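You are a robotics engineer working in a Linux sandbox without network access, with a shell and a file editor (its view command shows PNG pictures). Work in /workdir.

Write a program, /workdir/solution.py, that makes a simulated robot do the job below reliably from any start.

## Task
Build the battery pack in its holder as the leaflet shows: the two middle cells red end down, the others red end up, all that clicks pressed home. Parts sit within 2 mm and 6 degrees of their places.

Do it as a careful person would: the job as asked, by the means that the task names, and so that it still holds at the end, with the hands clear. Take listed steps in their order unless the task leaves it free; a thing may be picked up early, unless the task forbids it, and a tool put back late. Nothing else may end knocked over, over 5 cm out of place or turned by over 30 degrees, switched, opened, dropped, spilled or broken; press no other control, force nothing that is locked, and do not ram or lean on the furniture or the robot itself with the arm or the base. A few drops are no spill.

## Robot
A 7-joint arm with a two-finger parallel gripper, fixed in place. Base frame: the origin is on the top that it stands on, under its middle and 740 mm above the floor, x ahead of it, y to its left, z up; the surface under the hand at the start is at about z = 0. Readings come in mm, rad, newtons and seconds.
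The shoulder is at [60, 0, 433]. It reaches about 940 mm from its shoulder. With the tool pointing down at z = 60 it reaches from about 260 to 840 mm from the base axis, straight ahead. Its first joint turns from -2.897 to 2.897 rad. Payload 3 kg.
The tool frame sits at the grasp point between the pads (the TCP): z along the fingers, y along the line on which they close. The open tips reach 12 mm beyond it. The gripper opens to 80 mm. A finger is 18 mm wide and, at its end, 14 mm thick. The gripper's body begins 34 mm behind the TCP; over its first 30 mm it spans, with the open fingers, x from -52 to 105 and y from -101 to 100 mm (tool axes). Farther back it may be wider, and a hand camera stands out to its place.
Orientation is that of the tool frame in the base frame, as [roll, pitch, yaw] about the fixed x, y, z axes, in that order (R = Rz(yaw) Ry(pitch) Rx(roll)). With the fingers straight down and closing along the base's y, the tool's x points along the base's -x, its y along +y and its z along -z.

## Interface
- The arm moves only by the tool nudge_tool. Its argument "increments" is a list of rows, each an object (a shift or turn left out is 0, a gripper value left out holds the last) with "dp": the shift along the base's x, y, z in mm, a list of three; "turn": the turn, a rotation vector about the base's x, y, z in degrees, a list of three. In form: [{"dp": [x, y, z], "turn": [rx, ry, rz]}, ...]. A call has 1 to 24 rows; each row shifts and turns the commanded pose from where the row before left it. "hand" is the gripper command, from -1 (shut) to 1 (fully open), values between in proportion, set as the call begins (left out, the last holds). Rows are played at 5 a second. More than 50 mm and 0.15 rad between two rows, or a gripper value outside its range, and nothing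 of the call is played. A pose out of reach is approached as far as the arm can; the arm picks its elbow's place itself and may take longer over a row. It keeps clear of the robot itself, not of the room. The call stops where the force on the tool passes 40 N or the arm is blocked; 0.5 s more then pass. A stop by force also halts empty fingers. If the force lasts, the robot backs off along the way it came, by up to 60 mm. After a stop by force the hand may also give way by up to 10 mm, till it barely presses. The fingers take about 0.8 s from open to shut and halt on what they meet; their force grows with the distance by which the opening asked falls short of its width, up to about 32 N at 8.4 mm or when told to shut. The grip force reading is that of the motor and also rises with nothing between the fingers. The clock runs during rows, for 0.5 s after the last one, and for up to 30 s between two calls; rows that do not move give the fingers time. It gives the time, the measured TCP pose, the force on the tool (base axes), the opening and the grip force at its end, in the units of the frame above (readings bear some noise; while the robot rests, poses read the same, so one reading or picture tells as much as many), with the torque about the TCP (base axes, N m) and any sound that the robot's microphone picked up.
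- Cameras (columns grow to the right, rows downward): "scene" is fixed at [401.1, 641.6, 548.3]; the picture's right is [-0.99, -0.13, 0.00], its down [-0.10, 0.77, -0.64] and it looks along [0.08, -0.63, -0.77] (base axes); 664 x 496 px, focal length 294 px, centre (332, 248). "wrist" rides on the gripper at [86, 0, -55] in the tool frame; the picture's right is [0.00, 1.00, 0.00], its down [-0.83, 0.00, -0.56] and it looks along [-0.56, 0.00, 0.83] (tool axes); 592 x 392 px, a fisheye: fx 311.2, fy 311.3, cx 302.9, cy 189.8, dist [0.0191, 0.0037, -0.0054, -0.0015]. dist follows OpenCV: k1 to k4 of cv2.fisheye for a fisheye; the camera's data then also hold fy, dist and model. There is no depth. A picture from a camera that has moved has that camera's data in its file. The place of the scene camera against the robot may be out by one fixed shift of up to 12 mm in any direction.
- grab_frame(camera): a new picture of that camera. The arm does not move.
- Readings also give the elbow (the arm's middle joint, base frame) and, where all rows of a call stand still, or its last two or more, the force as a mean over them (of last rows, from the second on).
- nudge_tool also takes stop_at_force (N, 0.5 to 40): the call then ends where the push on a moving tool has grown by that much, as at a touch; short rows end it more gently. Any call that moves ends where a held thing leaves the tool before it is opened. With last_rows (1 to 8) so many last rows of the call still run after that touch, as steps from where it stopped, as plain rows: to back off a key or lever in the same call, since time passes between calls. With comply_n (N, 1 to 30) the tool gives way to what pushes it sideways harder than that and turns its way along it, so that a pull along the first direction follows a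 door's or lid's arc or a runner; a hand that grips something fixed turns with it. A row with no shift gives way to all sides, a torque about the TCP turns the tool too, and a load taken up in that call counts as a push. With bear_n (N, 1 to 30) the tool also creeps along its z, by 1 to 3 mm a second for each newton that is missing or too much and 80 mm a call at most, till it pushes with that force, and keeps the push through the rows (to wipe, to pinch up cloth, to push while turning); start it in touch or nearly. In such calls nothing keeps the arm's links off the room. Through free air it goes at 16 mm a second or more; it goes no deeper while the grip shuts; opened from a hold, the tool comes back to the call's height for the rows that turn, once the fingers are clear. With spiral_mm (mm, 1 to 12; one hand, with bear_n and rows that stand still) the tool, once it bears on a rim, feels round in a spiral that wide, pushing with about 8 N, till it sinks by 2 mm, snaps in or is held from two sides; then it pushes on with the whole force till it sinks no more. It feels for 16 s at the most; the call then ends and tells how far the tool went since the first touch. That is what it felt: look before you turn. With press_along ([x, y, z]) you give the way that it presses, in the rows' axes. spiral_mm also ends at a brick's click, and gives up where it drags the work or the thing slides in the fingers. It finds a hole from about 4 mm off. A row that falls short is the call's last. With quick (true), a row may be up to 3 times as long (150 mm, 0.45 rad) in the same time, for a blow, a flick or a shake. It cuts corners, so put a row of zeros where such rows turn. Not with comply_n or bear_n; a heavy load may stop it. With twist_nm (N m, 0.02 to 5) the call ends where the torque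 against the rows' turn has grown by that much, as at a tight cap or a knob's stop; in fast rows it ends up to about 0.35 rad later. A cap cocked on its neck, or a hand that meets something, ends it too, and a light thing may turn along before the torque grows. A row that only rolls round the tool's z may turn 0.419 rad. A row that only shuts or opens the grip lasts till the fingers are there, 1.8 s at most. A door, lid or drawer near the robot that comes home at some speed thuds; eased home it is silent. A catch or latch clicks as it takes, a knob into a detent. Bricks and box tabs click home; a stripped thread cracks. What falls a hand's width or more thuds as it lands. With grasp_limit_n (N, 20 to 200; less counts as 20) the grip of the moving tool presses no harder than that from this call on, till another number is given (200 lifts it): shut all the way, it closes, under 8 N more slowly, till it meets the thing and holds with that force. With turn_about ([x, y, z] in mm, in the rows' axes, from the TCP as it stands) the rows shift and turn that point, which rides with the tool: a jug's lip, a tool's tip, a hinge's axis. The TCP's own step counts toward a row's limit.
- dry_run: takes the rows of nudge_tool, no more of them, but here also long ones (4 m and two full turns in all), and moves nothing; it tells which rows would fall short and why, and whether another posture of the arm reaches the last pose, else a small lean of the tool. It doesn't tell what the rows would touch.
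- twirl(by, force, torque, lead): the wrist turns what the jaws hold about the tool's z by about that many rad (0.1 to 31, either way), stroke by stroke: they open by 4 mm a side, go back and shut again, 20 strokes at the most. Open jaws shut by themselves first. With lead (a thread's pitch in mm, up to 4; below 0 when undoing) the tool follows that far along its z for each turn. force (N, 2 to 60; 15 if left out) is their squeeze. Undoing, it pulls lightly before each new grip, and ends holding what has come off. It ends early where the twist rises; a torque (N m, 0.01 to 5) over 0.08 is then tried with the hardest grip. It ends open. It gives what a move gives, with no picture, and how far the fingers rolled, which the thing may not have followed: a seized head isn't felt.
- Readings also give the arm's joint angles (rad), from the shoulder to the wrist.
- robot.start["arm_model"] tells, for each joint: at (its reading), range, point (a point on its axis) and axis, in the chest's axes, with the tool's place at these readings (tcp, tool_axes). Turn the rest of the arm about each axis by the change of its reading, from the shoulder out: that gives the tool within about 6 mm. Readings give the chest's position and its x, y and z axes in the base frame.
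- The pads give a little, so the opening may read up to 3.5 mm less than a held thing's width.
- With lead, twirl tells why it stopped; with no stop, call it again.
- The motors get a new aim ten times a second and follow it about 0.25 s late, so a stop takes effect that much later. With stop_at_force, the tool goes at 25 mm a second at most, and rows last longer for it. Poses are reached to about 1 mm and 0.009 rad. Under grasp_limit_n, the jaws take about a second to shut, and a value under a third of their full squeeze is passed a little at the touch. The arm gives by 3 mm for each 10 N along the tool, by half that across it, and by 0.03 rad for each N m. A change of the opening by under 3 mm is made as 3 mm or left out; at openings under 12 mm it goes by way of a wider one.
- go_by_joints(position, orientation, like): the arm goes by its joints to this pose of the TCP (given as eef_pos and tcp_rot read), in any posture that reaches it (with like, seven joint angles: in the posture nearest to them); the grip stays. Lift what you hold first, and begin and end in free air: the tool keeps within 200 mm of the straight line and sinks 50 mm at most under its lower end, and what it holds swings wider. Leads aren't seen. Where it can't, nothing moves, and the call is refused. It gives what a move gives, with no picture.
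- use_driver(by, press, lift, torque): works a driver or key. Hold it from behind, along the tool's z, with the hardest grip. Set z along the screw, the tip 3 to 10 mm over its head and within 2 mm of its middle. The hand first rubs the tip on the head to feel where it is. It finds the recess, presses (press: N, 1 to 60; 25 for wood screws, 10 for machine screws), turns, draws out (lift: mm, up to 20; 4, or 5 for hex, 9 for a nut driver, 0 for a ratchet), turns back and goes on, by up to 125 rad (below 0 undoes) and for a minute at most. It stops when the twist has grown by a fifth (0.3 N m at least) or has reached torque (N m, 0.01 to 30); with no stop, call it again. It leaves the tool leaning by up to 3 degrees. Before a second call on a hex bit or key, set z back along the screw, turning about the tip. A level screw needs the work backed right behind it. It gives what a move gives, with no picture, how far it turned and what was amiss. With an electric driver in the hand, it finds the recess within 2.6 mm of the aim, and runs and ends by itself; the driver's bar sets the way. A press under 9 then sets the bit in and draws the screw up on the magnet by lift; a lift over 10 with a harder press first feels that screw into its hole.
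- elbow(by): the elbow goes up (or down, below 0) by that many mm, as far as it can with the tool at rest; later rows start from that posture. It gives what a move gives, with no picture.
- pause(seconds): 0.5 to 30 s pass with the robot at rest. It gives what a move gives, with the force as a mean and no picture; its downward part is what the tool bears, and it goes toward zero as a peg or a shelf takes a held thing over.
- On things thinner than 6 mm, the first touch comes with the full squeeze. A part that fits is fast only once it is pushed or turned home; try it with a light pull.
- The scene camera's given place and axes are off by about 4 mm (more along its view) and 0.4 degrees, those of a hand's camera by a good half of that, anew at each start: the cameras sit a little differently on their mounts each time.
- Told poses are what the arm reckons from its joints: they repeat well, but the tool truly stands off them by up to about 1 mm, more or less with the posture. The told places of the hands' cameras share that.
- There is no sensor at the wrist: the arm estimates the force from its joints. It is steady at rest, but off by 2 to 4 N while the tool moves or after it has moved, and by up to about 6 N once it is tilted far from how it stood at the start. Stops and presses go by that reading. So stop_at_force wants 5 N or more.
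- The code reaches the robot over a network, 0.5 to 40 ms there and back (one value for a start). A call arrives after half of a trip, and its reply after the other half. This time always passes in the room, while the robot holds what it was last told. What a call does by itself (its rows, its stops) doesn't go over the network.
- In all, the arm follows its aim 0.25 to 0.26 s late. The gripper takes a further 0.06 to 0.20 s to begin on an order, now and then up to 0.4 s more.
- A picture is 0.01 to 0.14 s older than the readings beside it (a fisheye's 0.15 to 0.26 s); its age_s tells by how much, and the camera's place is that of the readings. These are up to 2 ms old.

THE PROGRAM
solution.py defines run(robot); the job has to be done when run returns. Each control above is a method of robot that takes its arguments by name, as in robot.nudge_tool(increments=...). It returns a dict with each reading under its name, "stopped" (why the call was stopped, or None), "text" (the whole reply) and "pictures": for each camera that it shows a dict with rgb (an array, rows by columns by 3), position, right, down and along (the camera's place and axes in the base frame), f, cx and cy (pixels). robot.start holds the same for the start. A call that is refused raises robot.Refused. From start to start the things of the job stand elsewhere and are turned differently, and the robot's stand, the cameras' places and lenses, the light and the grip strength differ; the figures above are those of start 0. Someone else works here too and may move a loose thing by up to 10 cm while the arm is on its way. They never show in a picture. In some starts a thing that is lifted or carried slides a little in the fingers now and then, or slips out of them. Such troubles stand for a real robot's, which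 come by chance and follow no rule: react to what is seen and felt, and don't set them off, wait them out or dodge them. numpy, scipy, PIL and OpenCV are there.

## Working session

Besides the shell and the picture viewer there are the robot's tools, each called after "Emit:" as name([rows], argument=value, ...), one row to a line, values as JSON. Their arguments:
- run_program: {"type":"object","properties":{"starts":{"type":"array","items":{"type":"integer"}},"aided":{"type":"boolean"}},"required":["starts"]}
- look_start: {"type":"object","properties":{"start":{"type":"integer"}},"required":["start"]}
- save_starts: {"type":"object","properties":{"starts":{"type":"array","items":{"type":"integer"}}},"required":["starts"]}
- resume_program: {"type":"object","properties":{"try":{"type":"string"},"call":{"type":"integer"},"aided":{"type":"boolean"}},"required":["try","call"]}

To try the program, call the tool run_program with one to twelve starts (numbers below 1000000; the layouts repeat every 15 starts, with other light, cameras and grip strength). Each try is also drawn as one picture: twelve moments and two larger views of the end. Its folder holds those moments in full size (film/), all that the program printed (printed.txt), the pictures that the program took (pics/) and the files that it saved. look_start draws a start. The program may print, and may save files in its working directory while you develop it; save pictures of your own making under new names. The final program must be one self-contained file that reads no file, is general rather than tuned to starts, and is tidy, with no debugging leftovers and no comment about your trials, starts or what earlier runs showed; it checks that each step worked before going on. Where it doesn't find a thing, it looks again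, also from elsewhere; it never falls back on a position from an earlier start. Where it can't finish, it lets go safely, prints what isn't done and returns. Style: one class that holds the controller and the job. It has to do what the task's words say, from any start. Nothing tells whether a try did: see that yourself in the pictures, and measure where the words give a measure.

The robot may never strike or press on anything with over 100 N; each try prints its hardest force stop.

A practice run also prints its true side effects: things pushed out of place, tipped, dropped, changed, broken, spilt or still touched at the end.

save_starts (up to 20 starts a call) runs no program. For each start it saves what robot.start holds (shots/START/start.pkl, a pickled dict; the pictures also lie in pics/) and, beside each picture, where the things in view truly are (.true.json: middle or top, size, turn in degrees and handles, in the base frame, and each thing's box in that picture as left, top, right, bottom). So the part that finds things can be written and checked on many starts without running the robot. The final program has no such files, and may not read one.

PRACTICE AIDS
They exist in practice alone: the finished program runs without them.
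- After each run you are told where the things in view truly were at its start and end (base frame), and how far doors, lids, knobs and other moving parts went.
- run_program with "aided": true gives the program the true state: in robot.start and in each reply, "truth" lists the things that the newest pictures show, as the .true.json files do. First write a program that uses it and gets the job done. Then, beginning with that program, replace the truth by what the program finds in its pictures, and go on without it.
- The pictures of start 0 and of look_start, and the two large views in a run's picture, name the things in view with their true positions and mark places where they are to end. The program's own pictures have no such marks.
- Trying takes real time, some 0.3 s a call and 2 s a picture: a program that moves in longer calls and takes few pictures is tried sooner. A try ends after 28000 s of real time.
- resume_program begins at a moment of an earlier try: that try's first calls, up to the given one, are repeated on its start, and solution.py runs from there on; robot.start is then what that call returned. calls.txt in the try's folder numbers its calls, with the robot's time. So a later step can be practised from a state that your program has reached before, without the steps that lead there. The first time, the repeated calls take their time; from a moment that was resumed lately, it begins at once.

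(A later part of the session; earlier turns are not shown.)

View /tmp/m0.png

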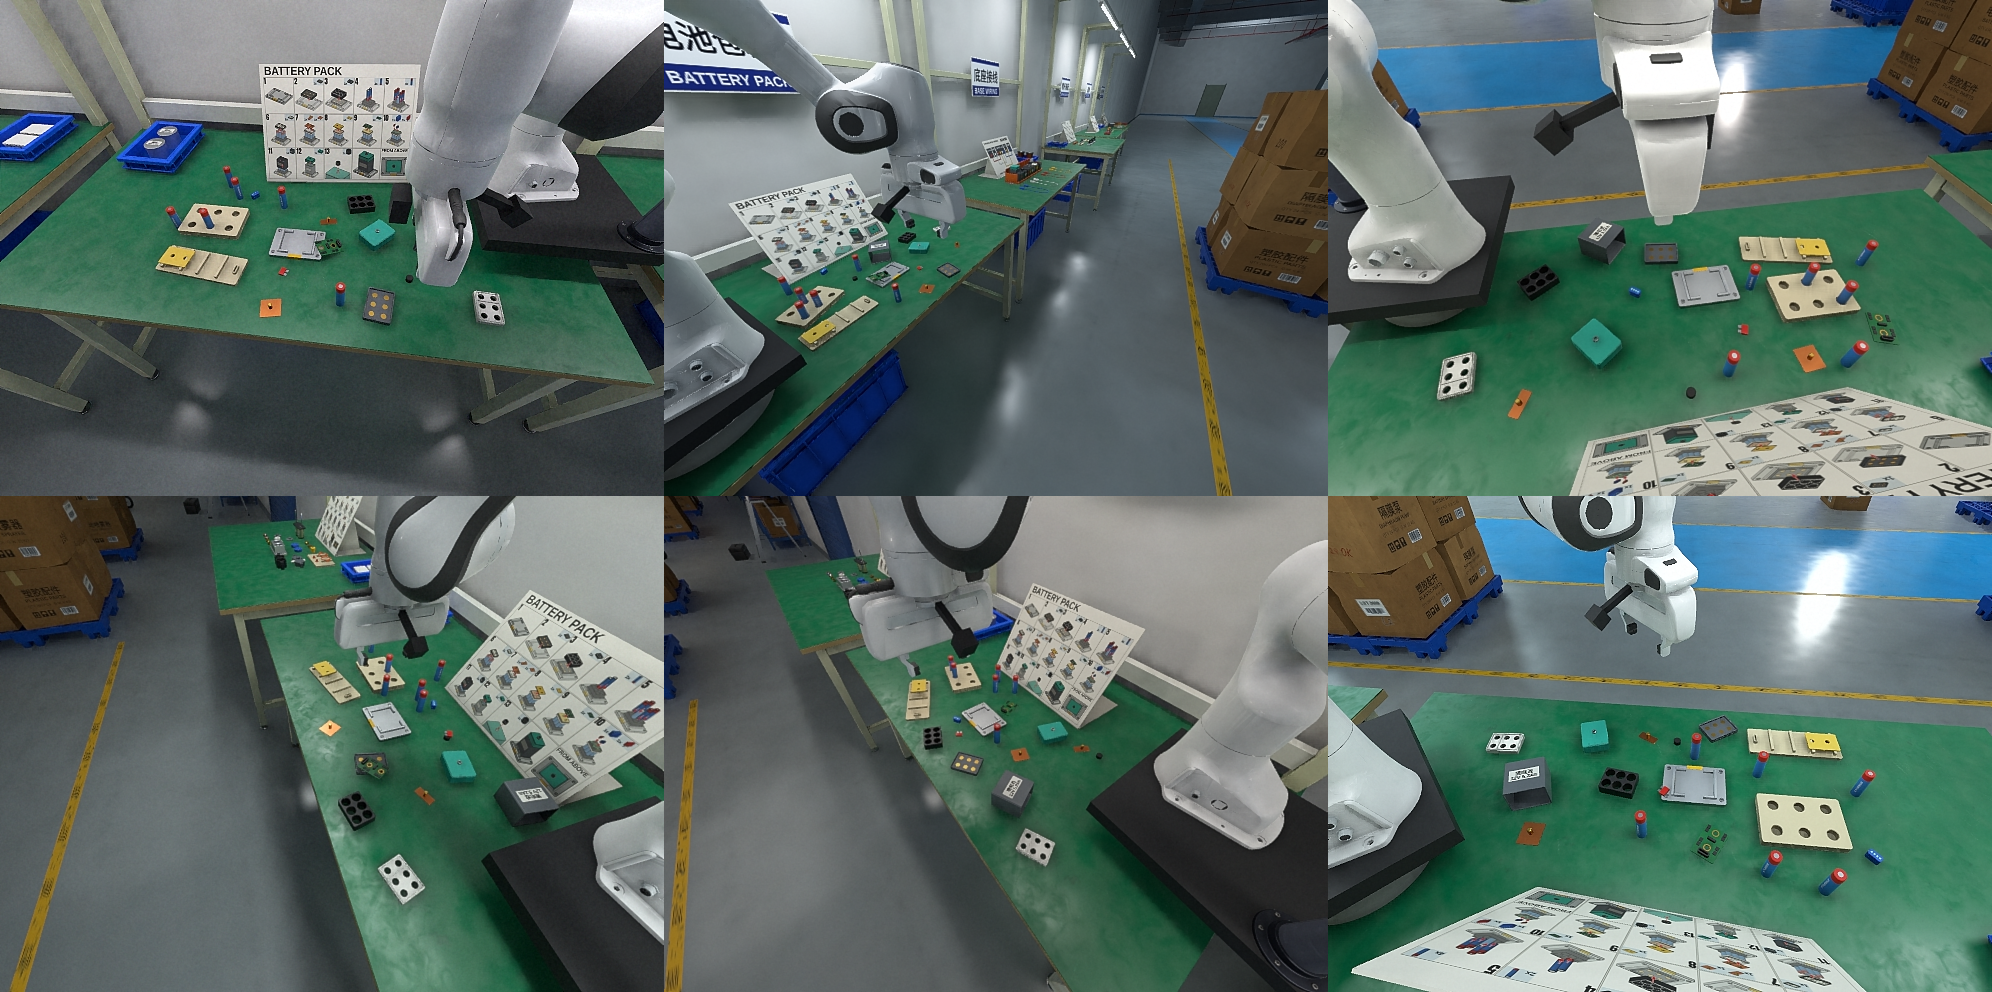

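View /tmp/m1.png

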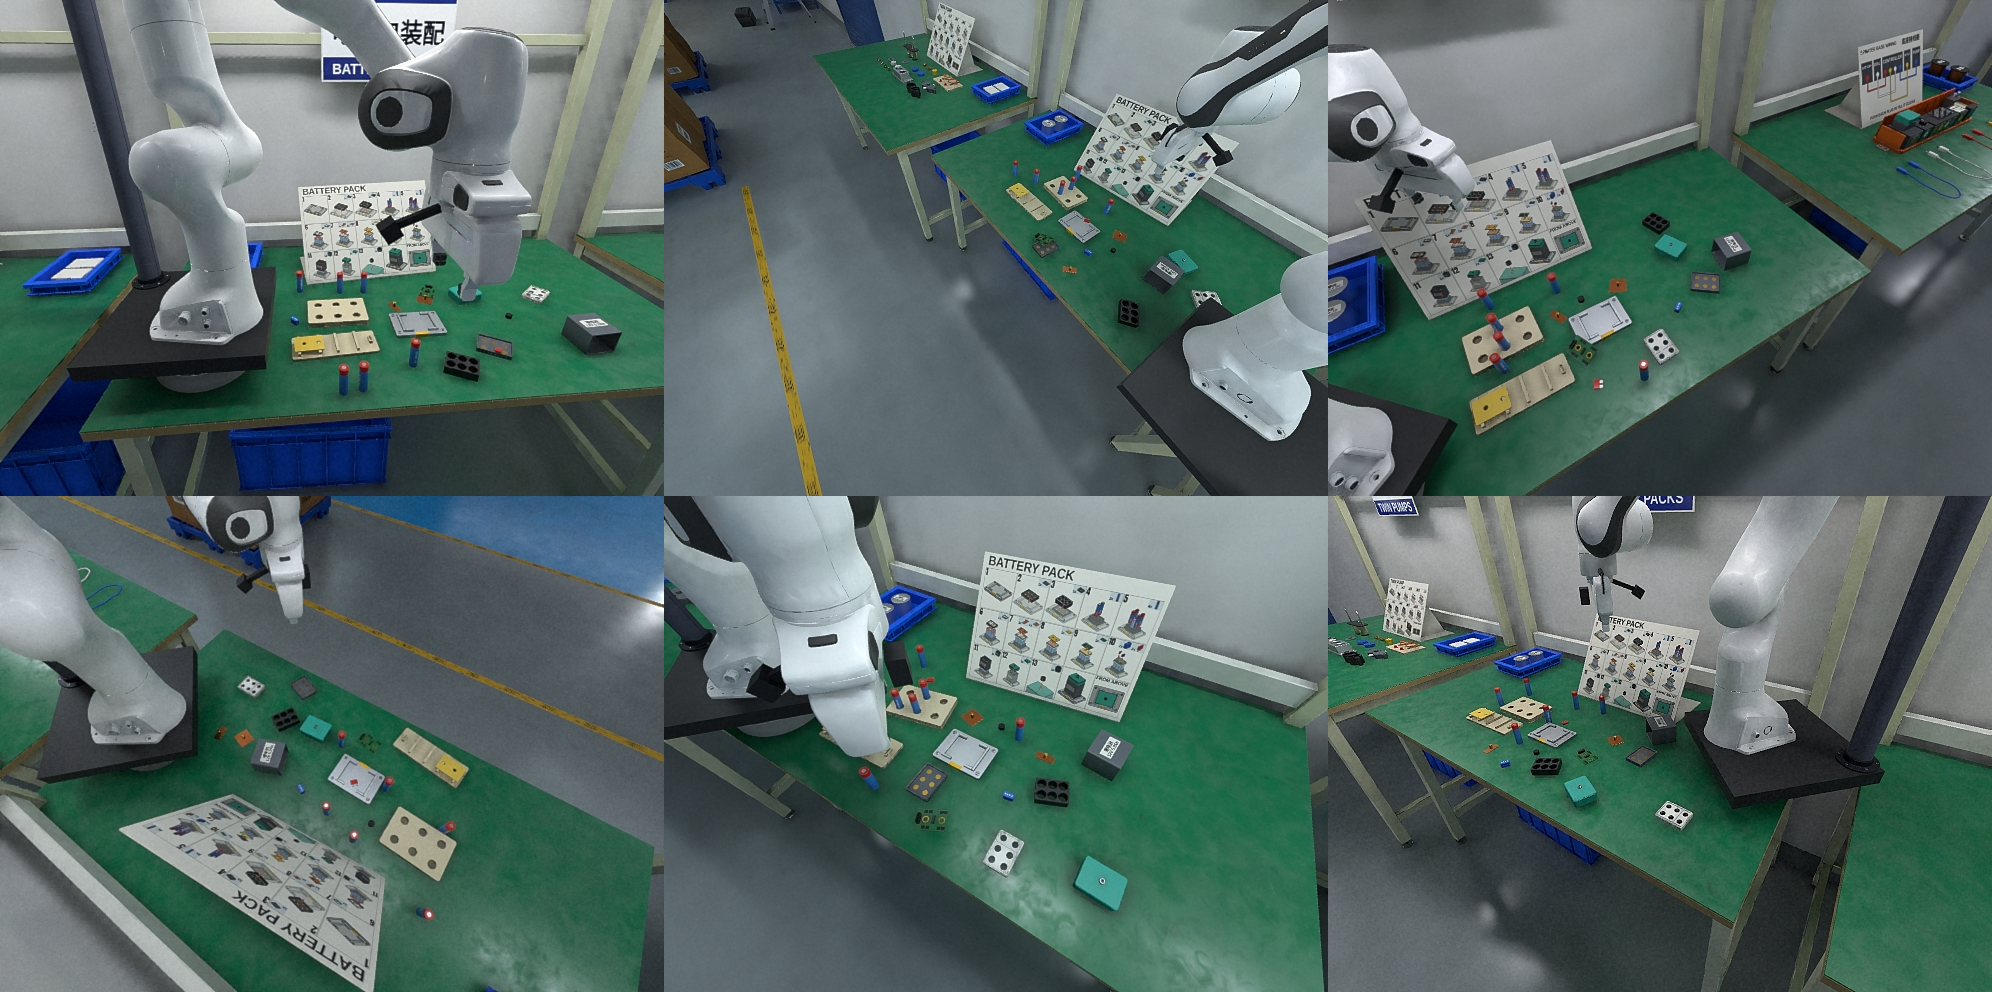

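Emit:
look_start(start=1)

```text
time_s: 0.0
eef_pos: [408.2, -261.5, 310.7]
tcp_rot: [3.141, -0.002, -3.14]
ft_force: [0.0, 0.0, 0.0]
wrist_torque: [0.0, 0.0, 0.0]
gripper_width: 80.0
gripper_force: 0.1
joint angles: [-0.607, -0.143, -0.037, 2.581, -0.009, 0.705, -0.639]
elbow: [88.0, -23.0, 758.0]
chest position: [-0.1, 0.1, 433.1]
chest axes: [[1.0, -0.0002, 0.0], [0.0002, 1.0, 0.0], [0.0, 0.0, 1.0]]
pictures: runs/002_start1/pics/000_scene.png, runs/002_start1/pics/000_wrist.png
```

```bash
mkdir -p /workdir/dev; cd /workdir; cat > dev/base.py <<'E'
import numpy as np, cv2, pickle, time
from scipy.spatial.transform import Rotation as Rot
np.set_printoptions(precision=2, suppress=True, linewidth=160)
def rv(v): return Rot.from_rotvec(v).as_matrix()
def Rz(a): return rv([0,0,np.radians(a)])
def Ry(a): return rv([0,np.radians(a),0])
def Rx(a): return rv([np.radians(a),0,0])
DOWN=np.diag([-1.,1,-1])
def tool(yaw,tilt=0):
    "camera looks toward heading yaw; tilt>0: fingers point toward heading (camera side down)"
    return Rz(yaw)@Ry(-tilt)@DOWN
CAM=np.array([86.,0,-55])
class B:
    def __init__(s,robot):
        s.r=robot; s.up(robot.start); s.cp,s.cR=s.p.copy(),s.R.copy(); s.log=[]
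    def up(s,d):
        s.d=d; s.p=np.array(d['eef_pos'],float); s.R=Rot.from_euler('xyz',d['tcp_rot']).as_matrix(); s.q=np.array(d['joint angles']); return d
    def rows(s,p,R,step=45,astep=8,n=None):
        dp=np.array(p,float)-s.p; w=np.degrees(Rot.from_matrix(R@s.R.T).as_rotvec())
        n=n or int(max(1,np.ceil(np.linalg.norm(dp)/step),np.ceil(np.linalg.norm(w)/astep)))
        return [dict(dp=(dp/n).tolist(),turn=(w/n).tolist())]*n
    def move(s,p,R=None,step=45,astep=8,**k):
        R=s.R if R is None else R
        while True:
            rows=s.rows(p,R,step,astep)
            d=s.up(s.r.nudge_tool(increments=rows[:24],**k))
            if len(rows)<=24 or d['stopped']: break
        e=np.degrees(Rot.from_matrix(R@s.R.T).magnitude())
        if d['stopped'] or np.linalg.norm(s.p-p)>1.5 or e>1: print('move',np.round(p),'err',s.p-p,round(e,2),d['stopped'],s.q)
        return d
    def goj(s,p,R,like=None):
        k=dict(like=list(like)) if like is not None else {}
        try: s.up(s.r.go_by_joints(position=list(map(float,p)),orientation=Rot.from_matrix(R).as_euler('xyz').tolist(),**k))
        except s.r.Refused as e: print('refused',e); return False
        return True
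    def pic(s,name,cam='wrist'):
        d=s.r.grab_frame(camera=cam); P=d['pictures'][cam]
        s.log.append(dict(name=name,pic=P,p=s.p.copy(),R=s.R.copy(),q=s.q.copy(),truth=d.get('truth'),w=s.d['gripper_width']))
        return P
    def save(s,fn='log.pkl'): pickle.dump(s.log,open(fn,'wb'))
E
python3 - <<'E'
import pickle,numpy as np
d=pickle.load(open('shots/0/start.pkl','rb'));P=d['pictures']['scene']
def g(u,v,z):
    r=P['right']*(u-P['cx'])/P['f']+P['down']*(v-P['cy'])/P['f']+P['along'];return (P['position']+r*(z-P['position'][2])/r[2]).round()
print(g(266,181,3),g(408,181,3))
for z in (200,230,260,290): print(g(259,64,z),g(421,65,z))
print('holder',g(297,243,8),'lid',g(377,231,20),'cap',g(409,278,8))
print('plinth',g(484,243,100),g(484,250,70))
E
cat > dev/e1.py <<'E'
def run(robot):
    b=B(robot)
    print(robot.start['text'])
    d=b.move(b.p+[100,0,0],tool(0)); print(d['text']); print(d.keys())
    print(robot.dry_run(increments=[dict(dp=[500,0,-200])])['text'])
    print(robot.dry_run(increments=[dict(dp=[500,0,-200])]).keys())
    b.move([500,200,250],tool(-90,15)); b.pic('leaf')
    b.move([500,50,220],tool(-90,20)); b.pic('leaf')
    b.save()
E
cat dev/base.py dev/e1.py > solution.py
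```

```text
[687. -33.   3.] [270. -88.   3.]
[ 767. -363.  200.] [ 258. -421.  200.]
[ 735. -276.  230.] [ 270. -330.  230.]
[ 704. -190.  260.] [ 282. -238.  260.]
[ 672. -103.  290.] [ 295. -147.  290.]
holder [545. 196.   8.] lid [356. 142.  20.] cap [280. 263.   8.]
plinth [149. 223. 100.] [136. 215.  70.]
```

Emit:
run_program(starts=[0], aided=true)

```text
start 0: the program ran to its end; ended at 6 s after 7 calls; force stops 0; side effects: none; picture: runs/003_start0/film.png
truly, at the start (base frame, mm): pack foot middle [352.0, 338.0, 6.0], turned -97.0 degrees; lower cell spacer middle [408.0, 38.0, 10.0], turned 15.0 degrees; lithium cell middle [862.0, 174.0, 33.0], turned -168.0 degrees; lithium cell middle [786.0, -3.0, 33.0], turned 28.0 degrees; lithium cell middle [777.0, 173.0, 37.0], turned 146.0 degrees; lithium cell middle [615.0, 64.0, 33.0], turned 169.0 degrees; lithium cell middle [432.0, 339.0, 33.0], turned 39.0 degrees; lithium cell middle [747.0, 43.0, 33.0], turned -130.0 degrees; upper cell spacer middle [131.0, 317.0, 7.0], turned -93.0 degrees; wide bus plate middle [573.0, 369.0, 8.0], turned -78.0 degrees; narrow bus plate middle [488.0, 106.0, 8.0], turned 104.0 degrees; insulating plate middle [814.0, 277.0, 18.0], turned 174.0 degrees; protection board middle [473.0, 197.0, 14.0], turned 32.0 degrees; red fuse middle [566.0, 278.0, 3.0], turned 165.0 degrees; charge indicator middle [704.0, 35.0, 7.0], turned -36.0 degrees; pack sleeve middle [225.0, 161.0, 28.0], turned 151.0 degrees
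truly, at the end (base frame, mm): pack foot middle [352.0, 338.0, 6.0], turned -97.0 degrees; lower cell spacer middle [408.0, 38.0, 10.0], turned 15.0 degrees; lithium cell middle [862.0, 174.0, 33.0], turned -168.0 degrees; lithium cell middle [786.0, -3.0, 33.0], turned 28.0 degrees; lithium cell middle [777.0, 173.0, 37.0], turned 146.0 degrees; lithium cell middle [615.0, 64.0, 33.0], turned 169.0 degrees; lithium cell middle [432.0, 339.0, 33.0], turned 39.0 degrees; lithium cell middle [747.0, 43.0, 33.0], turned -130.0 degrees; upper cell spacer middle [131.0, 317.0, 7.0], turned -93.0 degrees; wide bus plate middle [573.0, 369.0, 8.0], turned -78.0 degrees; narrow bus plate middle [488.0, 106.0, 8.0], turned 104.0 degrees; insulating plate middle [814.0, 277.0, 18.0], turned 174.0 degrees; protection board middle [473.0, 197.0, 14.0], turned 32.0 degrees; red fuse middle [566.0, 278.0, 3.0], turned 165.0 degrees; charge indicator middle [704.0, 35.0, 7.0], turned -36.0 degrees; pack sleeve middle [225.0, 161.0, 28.0], turned 151.0 degrees
time_s: 0.0
eef_pos: [321.3, 363.5, 240.5]
tcp_rot: [3.141, 0.0, 3.142]
ft_force: [0.0, 0.0, 0.0]
wrist_torque: [0.0, 0.0, 0.0]
gripper_width: 80.1
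gripper_force: 0.1
joint angles: [0.925, 0.061, 0.021, 2.574, -0.003, 0.506, 0.949]
elbow: [119.9, 82.1, 743.1]
chest position: [-0.1, -0.1, 433.0]
chest axes: [[1.0, 0.0, 0.0], [0.0, 1.0, 0.0], [0.0, 0.0, 1.0]]
time_s: 1.1
eef_pos: [421.2, 363.8, 240.0]
tcp_rot: [-3.14, -0.003, -3.141]
ft_force: [-0.8, -0.6, -0.7]
wrist_torque: [0.06, -0.11, 0.08]
gripper_width: 80.1
gripper_force: 0.0
joint angles: [0.82, 0.211, -0.03, 2.354, 0.014, 0.579, 0.778]
elbow: [162.1, 106.0, 725.1]
joints allow a turn about the tool's z of: [1.396, -5.061]
chest position: [-0.1, -0.1, 433.0]
chest axes: [[1.0, 0.0, 0.0], [0.0, 1.0, 0.0], [0.0, 0.0, 1.0]]
dict_keys(['stopped', 'text', 'time_s', 'eef_pos', 'tcp_rot', 'ft_force', 'wrist_torque', 'gripper_width', 'gripper_force', 'joint angles', 'elbow', "joints allow a turn about the tool's z of", 'chest position', 'chest axes', 'truth', 'pictures'])
would fall short: row 1 (row 1: the arm is stretched; short by 164.0 mm and 0.0 rad; no clear posture reaches the last pose from here)
dict_keys(['stopped', 'text', 'would fall short', 'truth', 'pictures'])
```

```bash
cd /workdir; ls -R runs/003_start0 | head -50; cat runs/003_start0/calls.txt; python3 -c "
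import pickle,cv2,numpy as np,glob
L=pickle.load(open(glob.glob('runs/003_start0/**/log.pkl',recursive=True)[0],'rb'))
cv2.imwrite('/tmp/a.png',np.hstack([l['pic']['rgb'][...,::-1] for l in L]))
print(L[0]['truth'])
"
```

```text
runs/003_start0:
calls.txt
film
film.png
log.pkl
pics
printed.txt
solution.py

runs/003_start0/film:
00_0s.png
01_0s.png
02_0s.png
03_6s.png
04_6s.png
05_6s.png
06_6s.png
07_6s.png
08_6s.png
09_6s.png
10_6s.png
11_6s.png

runs/003_start0/pics:
000_scene.json
000_scene.png
000_wrist.json
000_wrist.png
005_wrist.json
005_wrist.png
008_wrist.json
008_wrist.png
1 1.1 s nudge_tool
2 1.2 s dry_run
3 1.2 s dry_run
4 4.2 s nudge_tool
5 4.2 s grab_frame
6 5.6 s nudge_tool
7 5.6 s grab_frame
[{'name': 'pack foot', 'centre': [352.0, 338.0, 6.0], 'size': [74.0, 56.0, 11.0], 'yaw': -97.0, 'tilt': 0, 'foot_top_z': [0.0, 11.0]}, {'name': 'lower cell spacer', 'centre': [408.0, 38.0, 10.0], 'size': [68.0, 50.0, 20.0], 'yaw': 15.0, 'tilt': 0, 'foot_top_z': [0.0, 20.0]}, {'name': 'lithium cell', 'centre': [862.0, 174.0, 33.0], 'size': [18.0, 18.0, 65.0], 'yaw': -168.0, 'tilt': 0, 'foot_top_z': [0.0, 65.0]}, {'name': 'lithium cell', 'centre': [786.0, -3.0, 33.0], 'size': [18.0, 18.0, 65.0], 'yaw': 28.0, 'tilt': 0, 'foot_top_z': [0.0, 65.0]}, {'name': 'lithium cell', 'centre': [777.0, 173.0, 37.0], 'size': [18.0, 18.0, 65.0], 'yaw': 146.0, 'tilt': 0, 'foot_top_z': [4.0, 69.0]}, {'name': 'lithium cell', 'centre': [615.0, 64.0, 33.0], 'size': [18.0, 18.0, 65.0], 'yaw': 169.0, 'tilt': 0, 'foot_top_z': [0.0, 65.0]}, {'name': 'lithium cell', 'centre': [432.0, 339.0, 33.0], 'size': [18.0, 18.0, 65.0], 'yaw': 39.0, 'tilt': 0, 'foot_top_z': [0.0, 65.0]}, {'name': 'lithium cell', 'centre': [747.0, 43.0, 33.0], 'size': [18.0, 18.0, 65.0], 'yaw': -130.0, 'tilt': 0, 'foot_top_z':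 [0.0, 65.0]}, {'name': 'upper cell spacer', 'centre': [131.0, 317.0, 7.0], 'size': [68.0, 50.0, 14.0], 'yaw': -93.0, 'tilt': 0, 'foot_top_z': [0.0, 14.0]}, {'name': 'wide bus plate', 'centre': [573.0, 369.0, 8.0], 'size': [40.0, 43.0, 16.0], 'yaw': -78.0, 'tilt': 0, 'foot_top_z': [0.0, 16.0]}, {'name': 'narrow bus plate', 'centre': [488.0, 106.0, 8.0], 'size': [18.0, 43.0, 16.0], 'yaw': 104.0, 'tilt': 0, 'foot_top_z': [0.0, 16.0]}, {'name': 'insulating plate', 'centre': [814.0, 277.0, 18.0], 'size': [66.0, 48.0, 3.0], 'yaw': 174.0, 'tilt': 0, 'foot_top_z': [16.0, 19.0]}, {'name': 'protection board', 'centre': [473.0, 197.0, 14.0], 'size': [62.0, 44.0, 10.0], 'yaw': 32.0, 'tilt': 15, 'foot_top_z': [0.0, 28.0]}, {'name': 'red fuse', 'centre': [566.0, 278.0, 3.0], 'size': [5.0, 19.0, 18.0], 'yaw': 165.0, 'tilt': 90, 'foot_top_z': [0.0, 5.0]}, {'name': 'charge indicator', 'centre': [704.0, 35.0, 7.0], 'size': [12.0, 23.0, 14.0], 'yaw': -36.0, 'tilt': 0, 'foot_top_z': [0.0, 14.0]}, {'name': 'pack sleeve', 'centre': [225.0, 161.0, 28.0], 'size': [74.0, 56.0, 73.0], 'yaw': 151.0, 'tilt': 90, 'foot_top_z': [0.0, 56.0]}]
```

View /tmp/a.png

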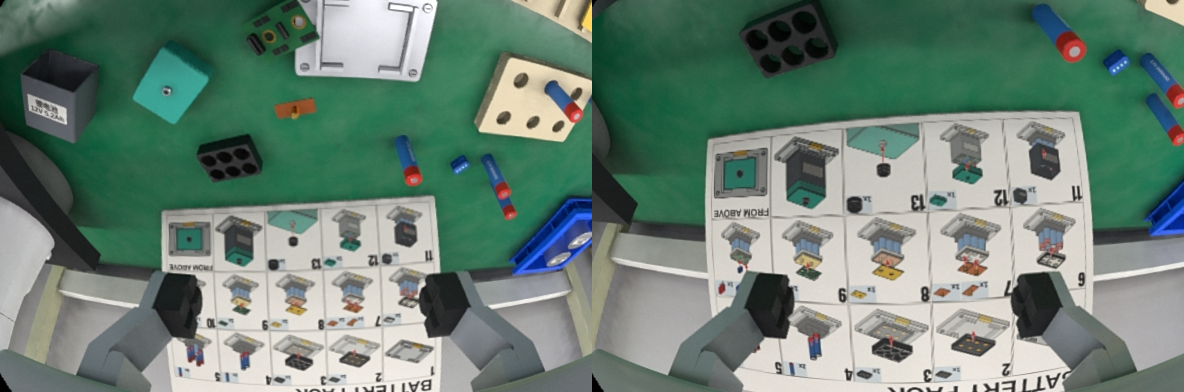

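```bash
cd /workdir; cat > dev/e1.py <<'E'
ALONG=np.array([-0.5634,0,0.8262])
def view(b,name,target,yaw,tilt,dist,safe=None):
    R=tool(yaw,tilt); c=np.array(target,float)-R@ALONG*dist; p=c-R@CAM
    if safe: 
        b.move([b.p[0],b.p[1],max(safe,b.p[2])]); b.move([p[0],p[1],max(safe,p[2])],R)
    b.move(p,R); b.pic(name)
def run(robot):
    b=B(robot)
    b.move([500,200,250],tool(-82,36))
    bl=np.array([687,-33,3.]); br=np.array([270,-88,3.]); tl=np.array([693,-150,272.])
    for r,v in enumerate([0.74,0.46,0.18]):
        for c in range(5):
            t=bl+(br-bl)*(0.11+0.195*c)+(tl-bl)*v
            view(b,f'leaf{r*5+c+1}',t,-82,33,130)
    b.move([500,200,250],tool(0))
    T=dict(holder=[545,196,5],lid=[356,142,15],cap=[280,263,5],foot=[352,338,6],lower=[408,38,10],cell=[432,339,40],upper=[131,317,7],wide=[573,369,6],narrow=[488,106,6],board=[473,197,14],fuse=[566,278,3],ind=[704,35,7],sleeve=[225,161,28],insul=[814,277,18],slot=[660,285,10])
    for n,t in T.items():
        az=np.degrees(np.arctan2(t[1],t[0]))
        d={'holder':170,'sleeve':190,'cell':150,'ind':150,'insul':140}.get(n,125)
        if n=='insul': view(b,n,t,az,10,d,200); continue
        if n=='ind': view(b,n,t,az,0,d,200); view(b,n,t,az-80,0,d,200);continue
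        if n in('sleeve','upper'): view(b,n,t,az+70,-10,d,200); view(b,n,t,az,-10,d,200);continue
        view(b,n,t,az,0,d,200); view(b,n,t,az+90,-15,d,200); view(b,n,t,az-90,0,d,200)
    b.save()
E
cat dev/base.py dev/e1.py > solution.py
```

```text
(no output)
```

Emit:
run_program(starts=[0])

```text
start 0: the program ran to its end; ended at 262 s after 192 calls; force stops 1, the hardest at 40 N; side effects: none; picture: runs/004_start0/film.png
truly, at the start (base frame, mm): pack foot middle [352.0, 338.0, 6.0], turned -97.0 degrees; lower cell spacer middle [408.0, 38.0, 10.0], turned 15.0 degrees; lithium cell middle [862.0, 174.0, 33.0], turned -168.0 degrees; lithium cell middle [786.0, -3.0, 33.0], turned 28.0 degrees; lithium cell middle [777.0, 173.0, 37.0], turned 146.0 degrees; lithium cell middle [615.0, 64.0, 33.0], turned 169.0 degrees; lithium cell middle [432.0, 339.0, 33.0], turned 39.0 degrees; lithium cell middle [747.0, 43.0, 33.0], turned -130.0 degrees; upper cell spacer middle [131.0, 317.0, 7.0], turned -93.0 degrees; wide bus plate middle [573.0, 369.0, 8.0], turned -78.0 degrees; narrow bus plate middle [488.0, 106.0, 8.0], turned 104.0 degrees; insulating plate middle [814.0, 277.0, 18.0], turned 174.0 degrees; protection board middle [473.0, 197.0, 14.0], turned 32.0 degrees; red fuse middle [566.0, 278.0, 3.0], turned 165.0 degrees; charge indicator middle [704.0, 35.0, 7.0], turned -36.0 degrees; pack sleeve middle [225.0, 161.0, 28.0], turned 151.0 degrees
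truly, at the end (base frame, mm): pack foot middle [352.0, 338.0, 6.0], turned -97.0 degrees; lower cell spacer middle [408.0, 38.0, 10.0], turned 15.0 degrees; lithium cell middle [862.0, 174.0, 33.0], turned -168.0 degrees; lithium cell middle [786.0, -3.0, 33.0], turned 28.0 degrees; lithium cell middle [777.0, 173.0, 37.0], turned 146.0 degrees; lithium cell middle [615.0, 64.0, 33.0], turned 169.0 degrees; lithium cell middle [432.0, 339.0, 33.0], turned 39.0 degrees; lithium cell middle [747.0, 43.0, 33.0], turned -130.0 degrees; upper cell spacer middle [131.0, 317.0, 7.0], turned -93.0 degrees; wide bus plate middle [573.0, 369.0, 8.0], turned -78.0 degrees; narrow bus plate middle [488.0, 106.0, 8.0], turned 104.0 degrees; insulating plate middle [814.0, 277.0, 18.0], turned 174.0 degrees; protection board middle [473.0, 197.0, 14.0], turned 32.0 degrees; red fuse middle [566.0, 278.0, 3.0], turned 165.0 degrees; charge indicator middle [704.0, 35.0, 7.0], turned -36.0 degrees; pack sleeve middle [225.0, 161.0, 28.0], turned 151.0 degrees
4 -3.65]
move [261. 283.  48.] err [-0.95  0.13 -1.5 ] 0.15 None [ 2.86 -1.1  -2.17  2.54 -1.82  1.11 -0.12]
move [434. 340. 200.] err [-1.5 -0.9  0.6] 0.16 None [ 1.32  0.34 -0.54  2.37  0.37  0.5  -0.19]
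move [113. 333. 200.] err [209.6    3.09   0.4 ] 111.88 None [ 2.4   0.67 -1.29  2.58  1.15  0.63  2.07]
move [113. 333.  52.] err [209.7    3.29 148.66] 112.01 None [ 2.4   0.66 -1.29  2.58  1.15  0.63  2.07]
move [581. 356. 200.] err [-3.73  3.89 -0.8 ] 18.15 None [-0.49  1.43  1.42  1.83 -1.51  1.36 -3.64]
move [581. 356.  54.] err [ -3.73   3.99 142.53] 18.15 None [-0.5   1.5   1.46  1.83 -1.57  1.42 -3.64]
move [503. 109. 200.] err [ 74.38 249.59   0.2 ] 87.49 None [-0.5   1.52  1.48  1.83 -1.58  1.44 -3.64]
move [503. 109.  54.] err [ 74.38 249.59 146.03] 87.49 None [-0.5   1.52  1.48  1.83 -1.58  1.44 -3.64]
move [482. 133. 200.] err [ 95.45 225.99   0.2 ] 177.8 None [-0.5   1.52  1.48  1.83 -1.58  1.44 -3.64]
move [482. 133.  49.] err [ 95.45 225.99 151.6 ] 177.8 None [-0.5   1.52  1.48  1.83 -1.58  1.44 -3.64]
move [491.  91. 200.] err [ 61.09 180.02   0.5 ] 2.02 None [-0.77  1.42  1.44  2.08 -1.52  1.36 -3.64]
move [491.  91.  54.] err [ 56.39 163.52 133.72] 1.82 None [-0.81  1.41  1.42  2.12 -1.54  1.34 -3.64]
move [487. 203. 200.] err [59.62 51.01 -0.3 ] 99.6 None [-0.82  1.45  1.46  2.13 -1.55  1.4  -3.64]
move [487. 203.  62.] err [ 59.62  51.01 137.42] 99.6 None [-0.82  1.45  1.46  2.13 -1.55  1.4  -3.64]
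move [580. 285. 200.] err [-0.7 -1.2 -1.1] 0.16 None [-0.07  0.57  0.58  2.04 -0.5   0.67  0.38]
move [554. 304. 200.] err [-1.  -1.4 -0.4] 0.0 None [-0.09  0.61  0.73  2.02 -0.89  0.89 -0.81]
move [573. 264. 200.] err [ 1.23  0.78 -0.6 ] 0.49 None [ 0.15  0.47  0.31  2.11 -0.25  0.59  1.77]
move [704.  34.  76.] err [-0.53  0.25  1.37] 0.25 stopped in row 3: the force on the tool passed its limit at 40 N (the readings are from after the stop); the commanded pose is now the measured one [-0.02  0.86  0.07  1.76 -0.12  0.53  1.48]
move [226. 158. 200.] err [262.69 -68.19   0.1 ] 97.26 None [ 1.8   1.11 -1.4   2.53  1.46  0.99  2.07]
move [226. 158. 132.] err [261.59 -67.69  67.92] 96.74 None [ 1.82  1.23 -1.42  2.53  1.51  1.1   2.08]
move [223. 159. 200.] err [264.85 -68.94  -0.1 ] 166.56 None [ 1.82  1.23 -1.42  2.53  1.51  1.1   2.08]
move [223. 159. 132.] err [264.85 -68.94  67.82] 166.56 None [ 1.82  1.23 -1.42  2.53  1.51  1.1   2.08]
move [649. 310. 200.] err [-0.58  1.22  0.8 ] 0.46 None [ 1.38  1.07 -1.04  1.67  0.76  0.97 -1.84]
```

```bash
cd /workdir; cat > dev/mont.py <<'E'
import cv2,numpy as np,pickle
def mont(ims,cols,fn='/tmp/a.png',labels=None):
    h=max(i.shape[0] for i in ims);w=max(i.shape[1] for i in ims)
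    rows=(len(ims)+cols-1)//cols; o=np.zeros((rows*h,cols*w,3),np.uint8)
    for k,i in enumerate(ims):
        i=np.ascontiguousarray(i)
        if i.ndim==2: i=np.dstack([i]*3)
        if labels: cv2.putText(i,str(labels[k]),(3,14),0,0.5,(255,255,0),1)
        o[k//cols*h:k//cols*h+i.shape[0],k%cols*w:k%cols*w+i.shape[1]]=i
    cv2.imwrite(fn,o[...,::-1])
def zoom(i,f): return cv2.resize(np.ascontiguousarray(i),None,fx=f,fy=f,interpolation=cv2.INTER_CUBIC)
def load(run):
    import glob
    return pickle.load(open(sorted(glob.glob(f'/workdir/runs/{run}*/log.pkl'))[-1],'rb'))
E
python3 -c "
import sys; sys.path.insert(0,'dev')
from mont import *
L=load('004')
ims=[zoom(l['pic']['rgb'][::-1,::-1][70:330,180:400],2.2) for l in L[:15]]
mont(ims[:8],4,'/tmp/a.png'); mont(ims[8:],4,'/tmp/b.png')
"; head -12 runs/004*/printed.txt
```

```text
move [ 562. -119.  253.] err [ 1.03 -1.51  0.54] 0.38 None [ 1.18  0.65 -1.25  2.44  0.11  0.4   1.37]
move [ 318. -151.  253.] err [ 8.77  1.16 -0.36] 0.29 None [ 1.95  1.53 -1.33  3.03  1.57  0.97  0.43]
move [641. -75. 178.] err [ 1.19 -1.4   0.06] 0.46 None [ 1.23  1.45 -1.27  2.04  1.13  0.83  0.89]
move [500 200 250] err [-1.3  0.9 -0.8] 0.37 None [ 1.82  0.64 -1.36  2.39  0.9   0.84 -0.19]
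move [362. 128. 200.] err [-4.17 13.17 -1.6 ] 54.96 None [ 2.87  0.09 -2.38  3.    0.01  0.12 -3.65]
move [362. 128.  63.] err [ -4.57  11.87 122.22] 49.67 None [ 2.57  0.01 -2.23  2.97 -0.47  0.08 -3.42]
move [357. 139. 200.] err [ 1.5  0.  -7.2] 0.1 None [ 2.81  0.06 -2.36  2.99 -0.12  0.1  -3.67]
move [291. 274. 200.] err [  65.35 -130.86   -8.  ] 157.22 None [ 2.82  0.05 -2.38  2.99 -0.21  0.1  -3.65]
move [291. 274.  53.] err [ 37.15 -75.26  79.22] 90.17 None [ 2.71 -0.41 -2.4   2.74 -1.56  0.26 -3.66]
move [328. 198. 200.] err [ -0.3   1.2 -57.5] 1.1 None [ 2.51 -0.45 -2.2   2.76 -1.58  0.34 -3.65]
move [261. 283.  48.] err [-0.95  0.13 -1.5 ] 0.15 None [ 2.86 -1.1  -2.17  2.54 -1.82  1.11 -0.12]
move [434. 340. 200.] err [-1.5 -0.9  0.6] 0.16 None [ 1.32  0.34 -0.54  2.37  0.37  0.5  -0.19]
```

View /tmp/a.png

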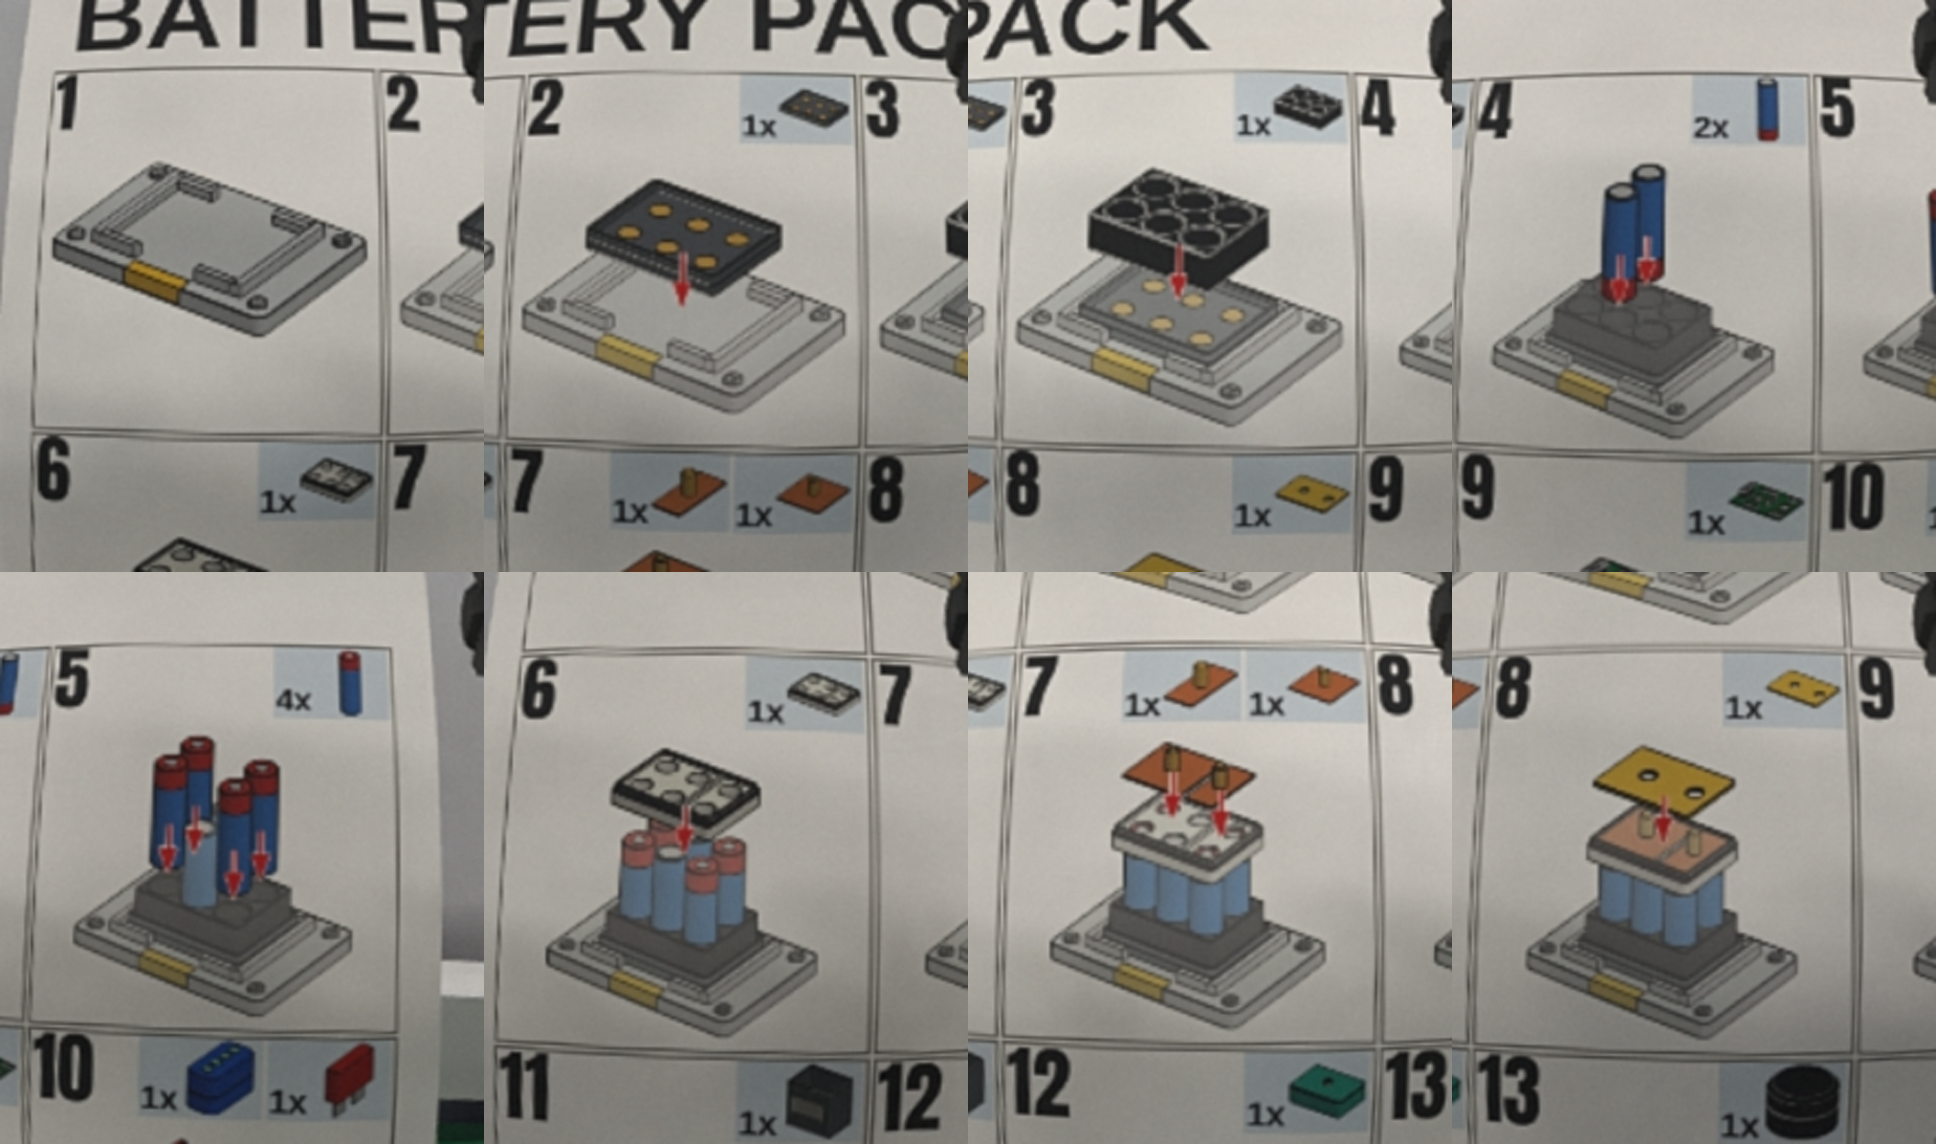

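View /tmp/b.png

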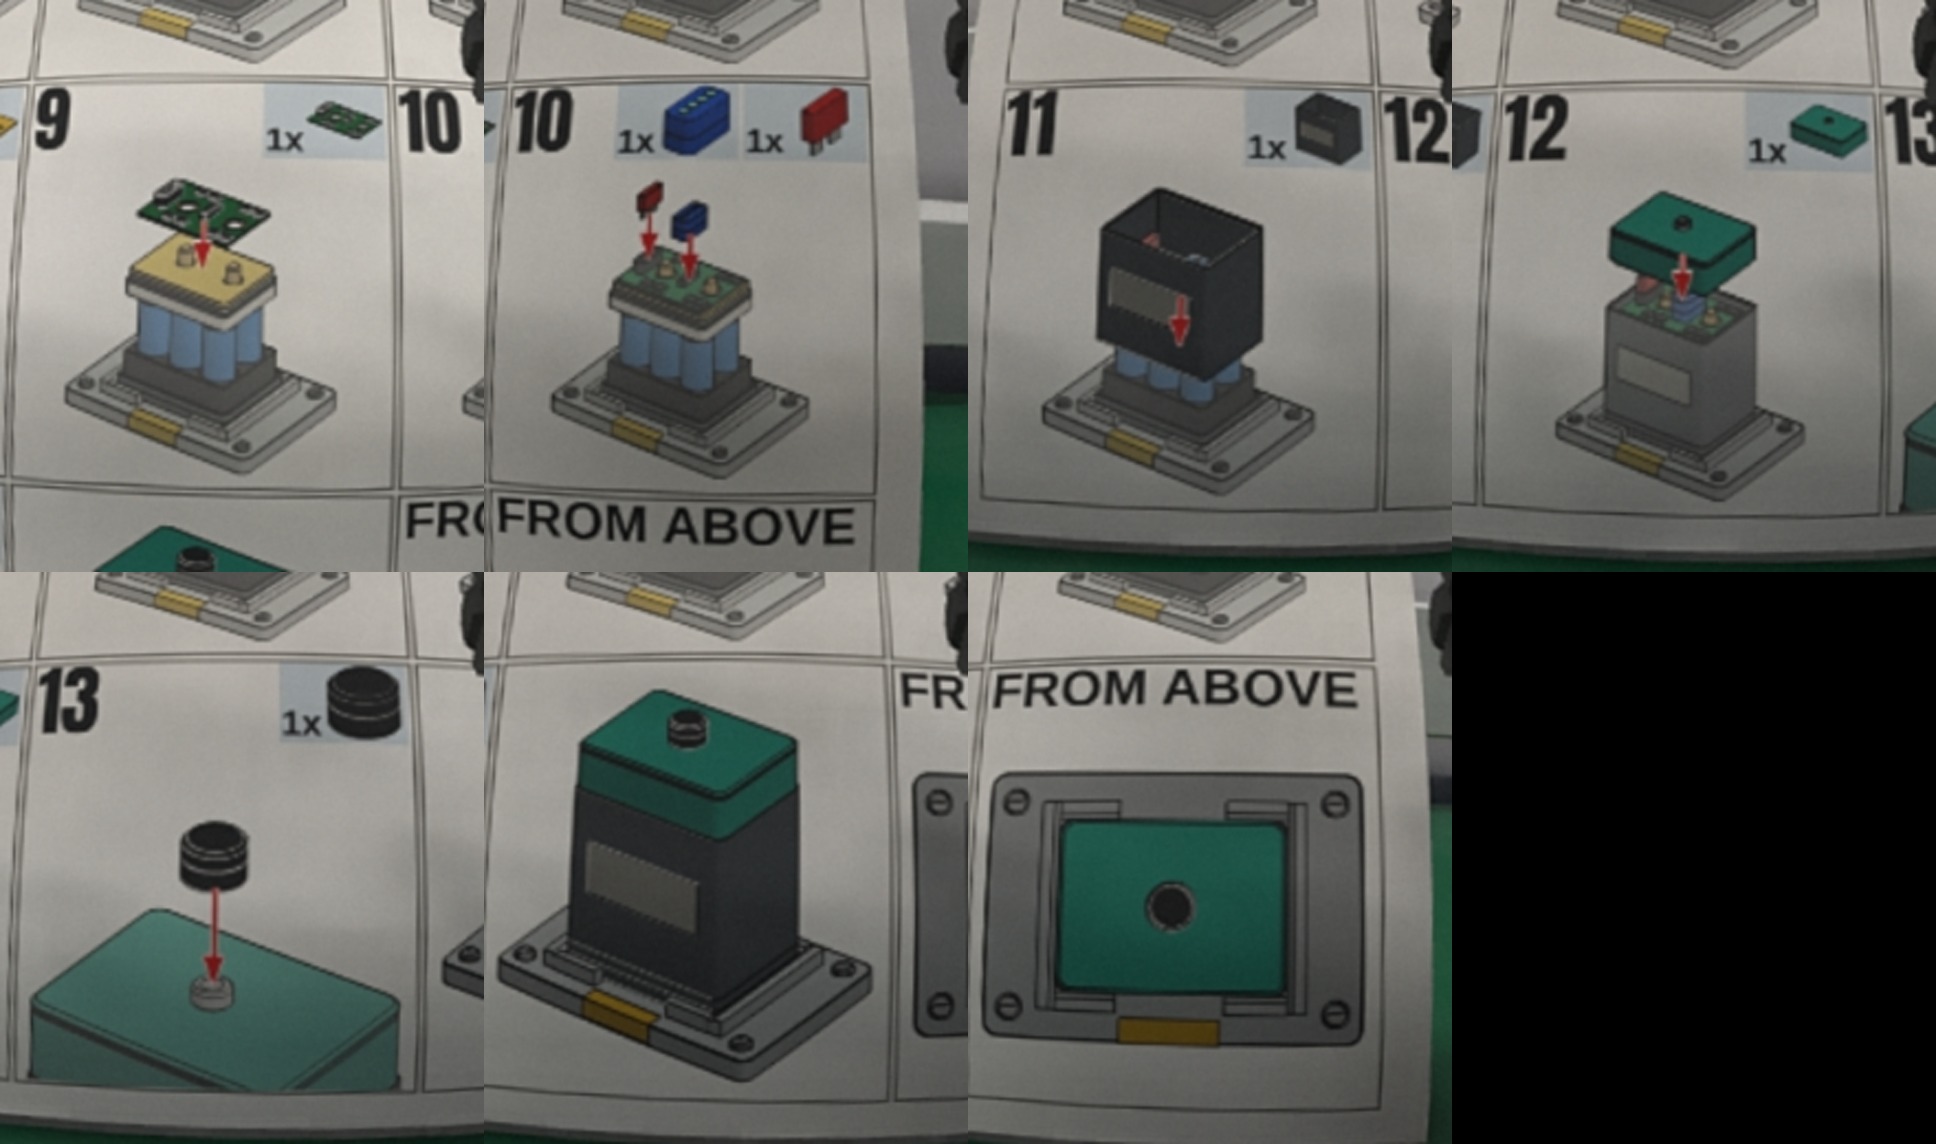

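```bash
cd /workdir
python3 -c "
import sys; sys.path.insert(0,'dev')
from mont import *
L=load('004')[15:]
ims=[l['pic']['rgb'][50:330,153:453] for l in L]
mont(ims,7,'/tmp/a.png',[f'{i+15} '+l['name'] for i,l in enumerate(L)])
"
```

```text
(no output)
```

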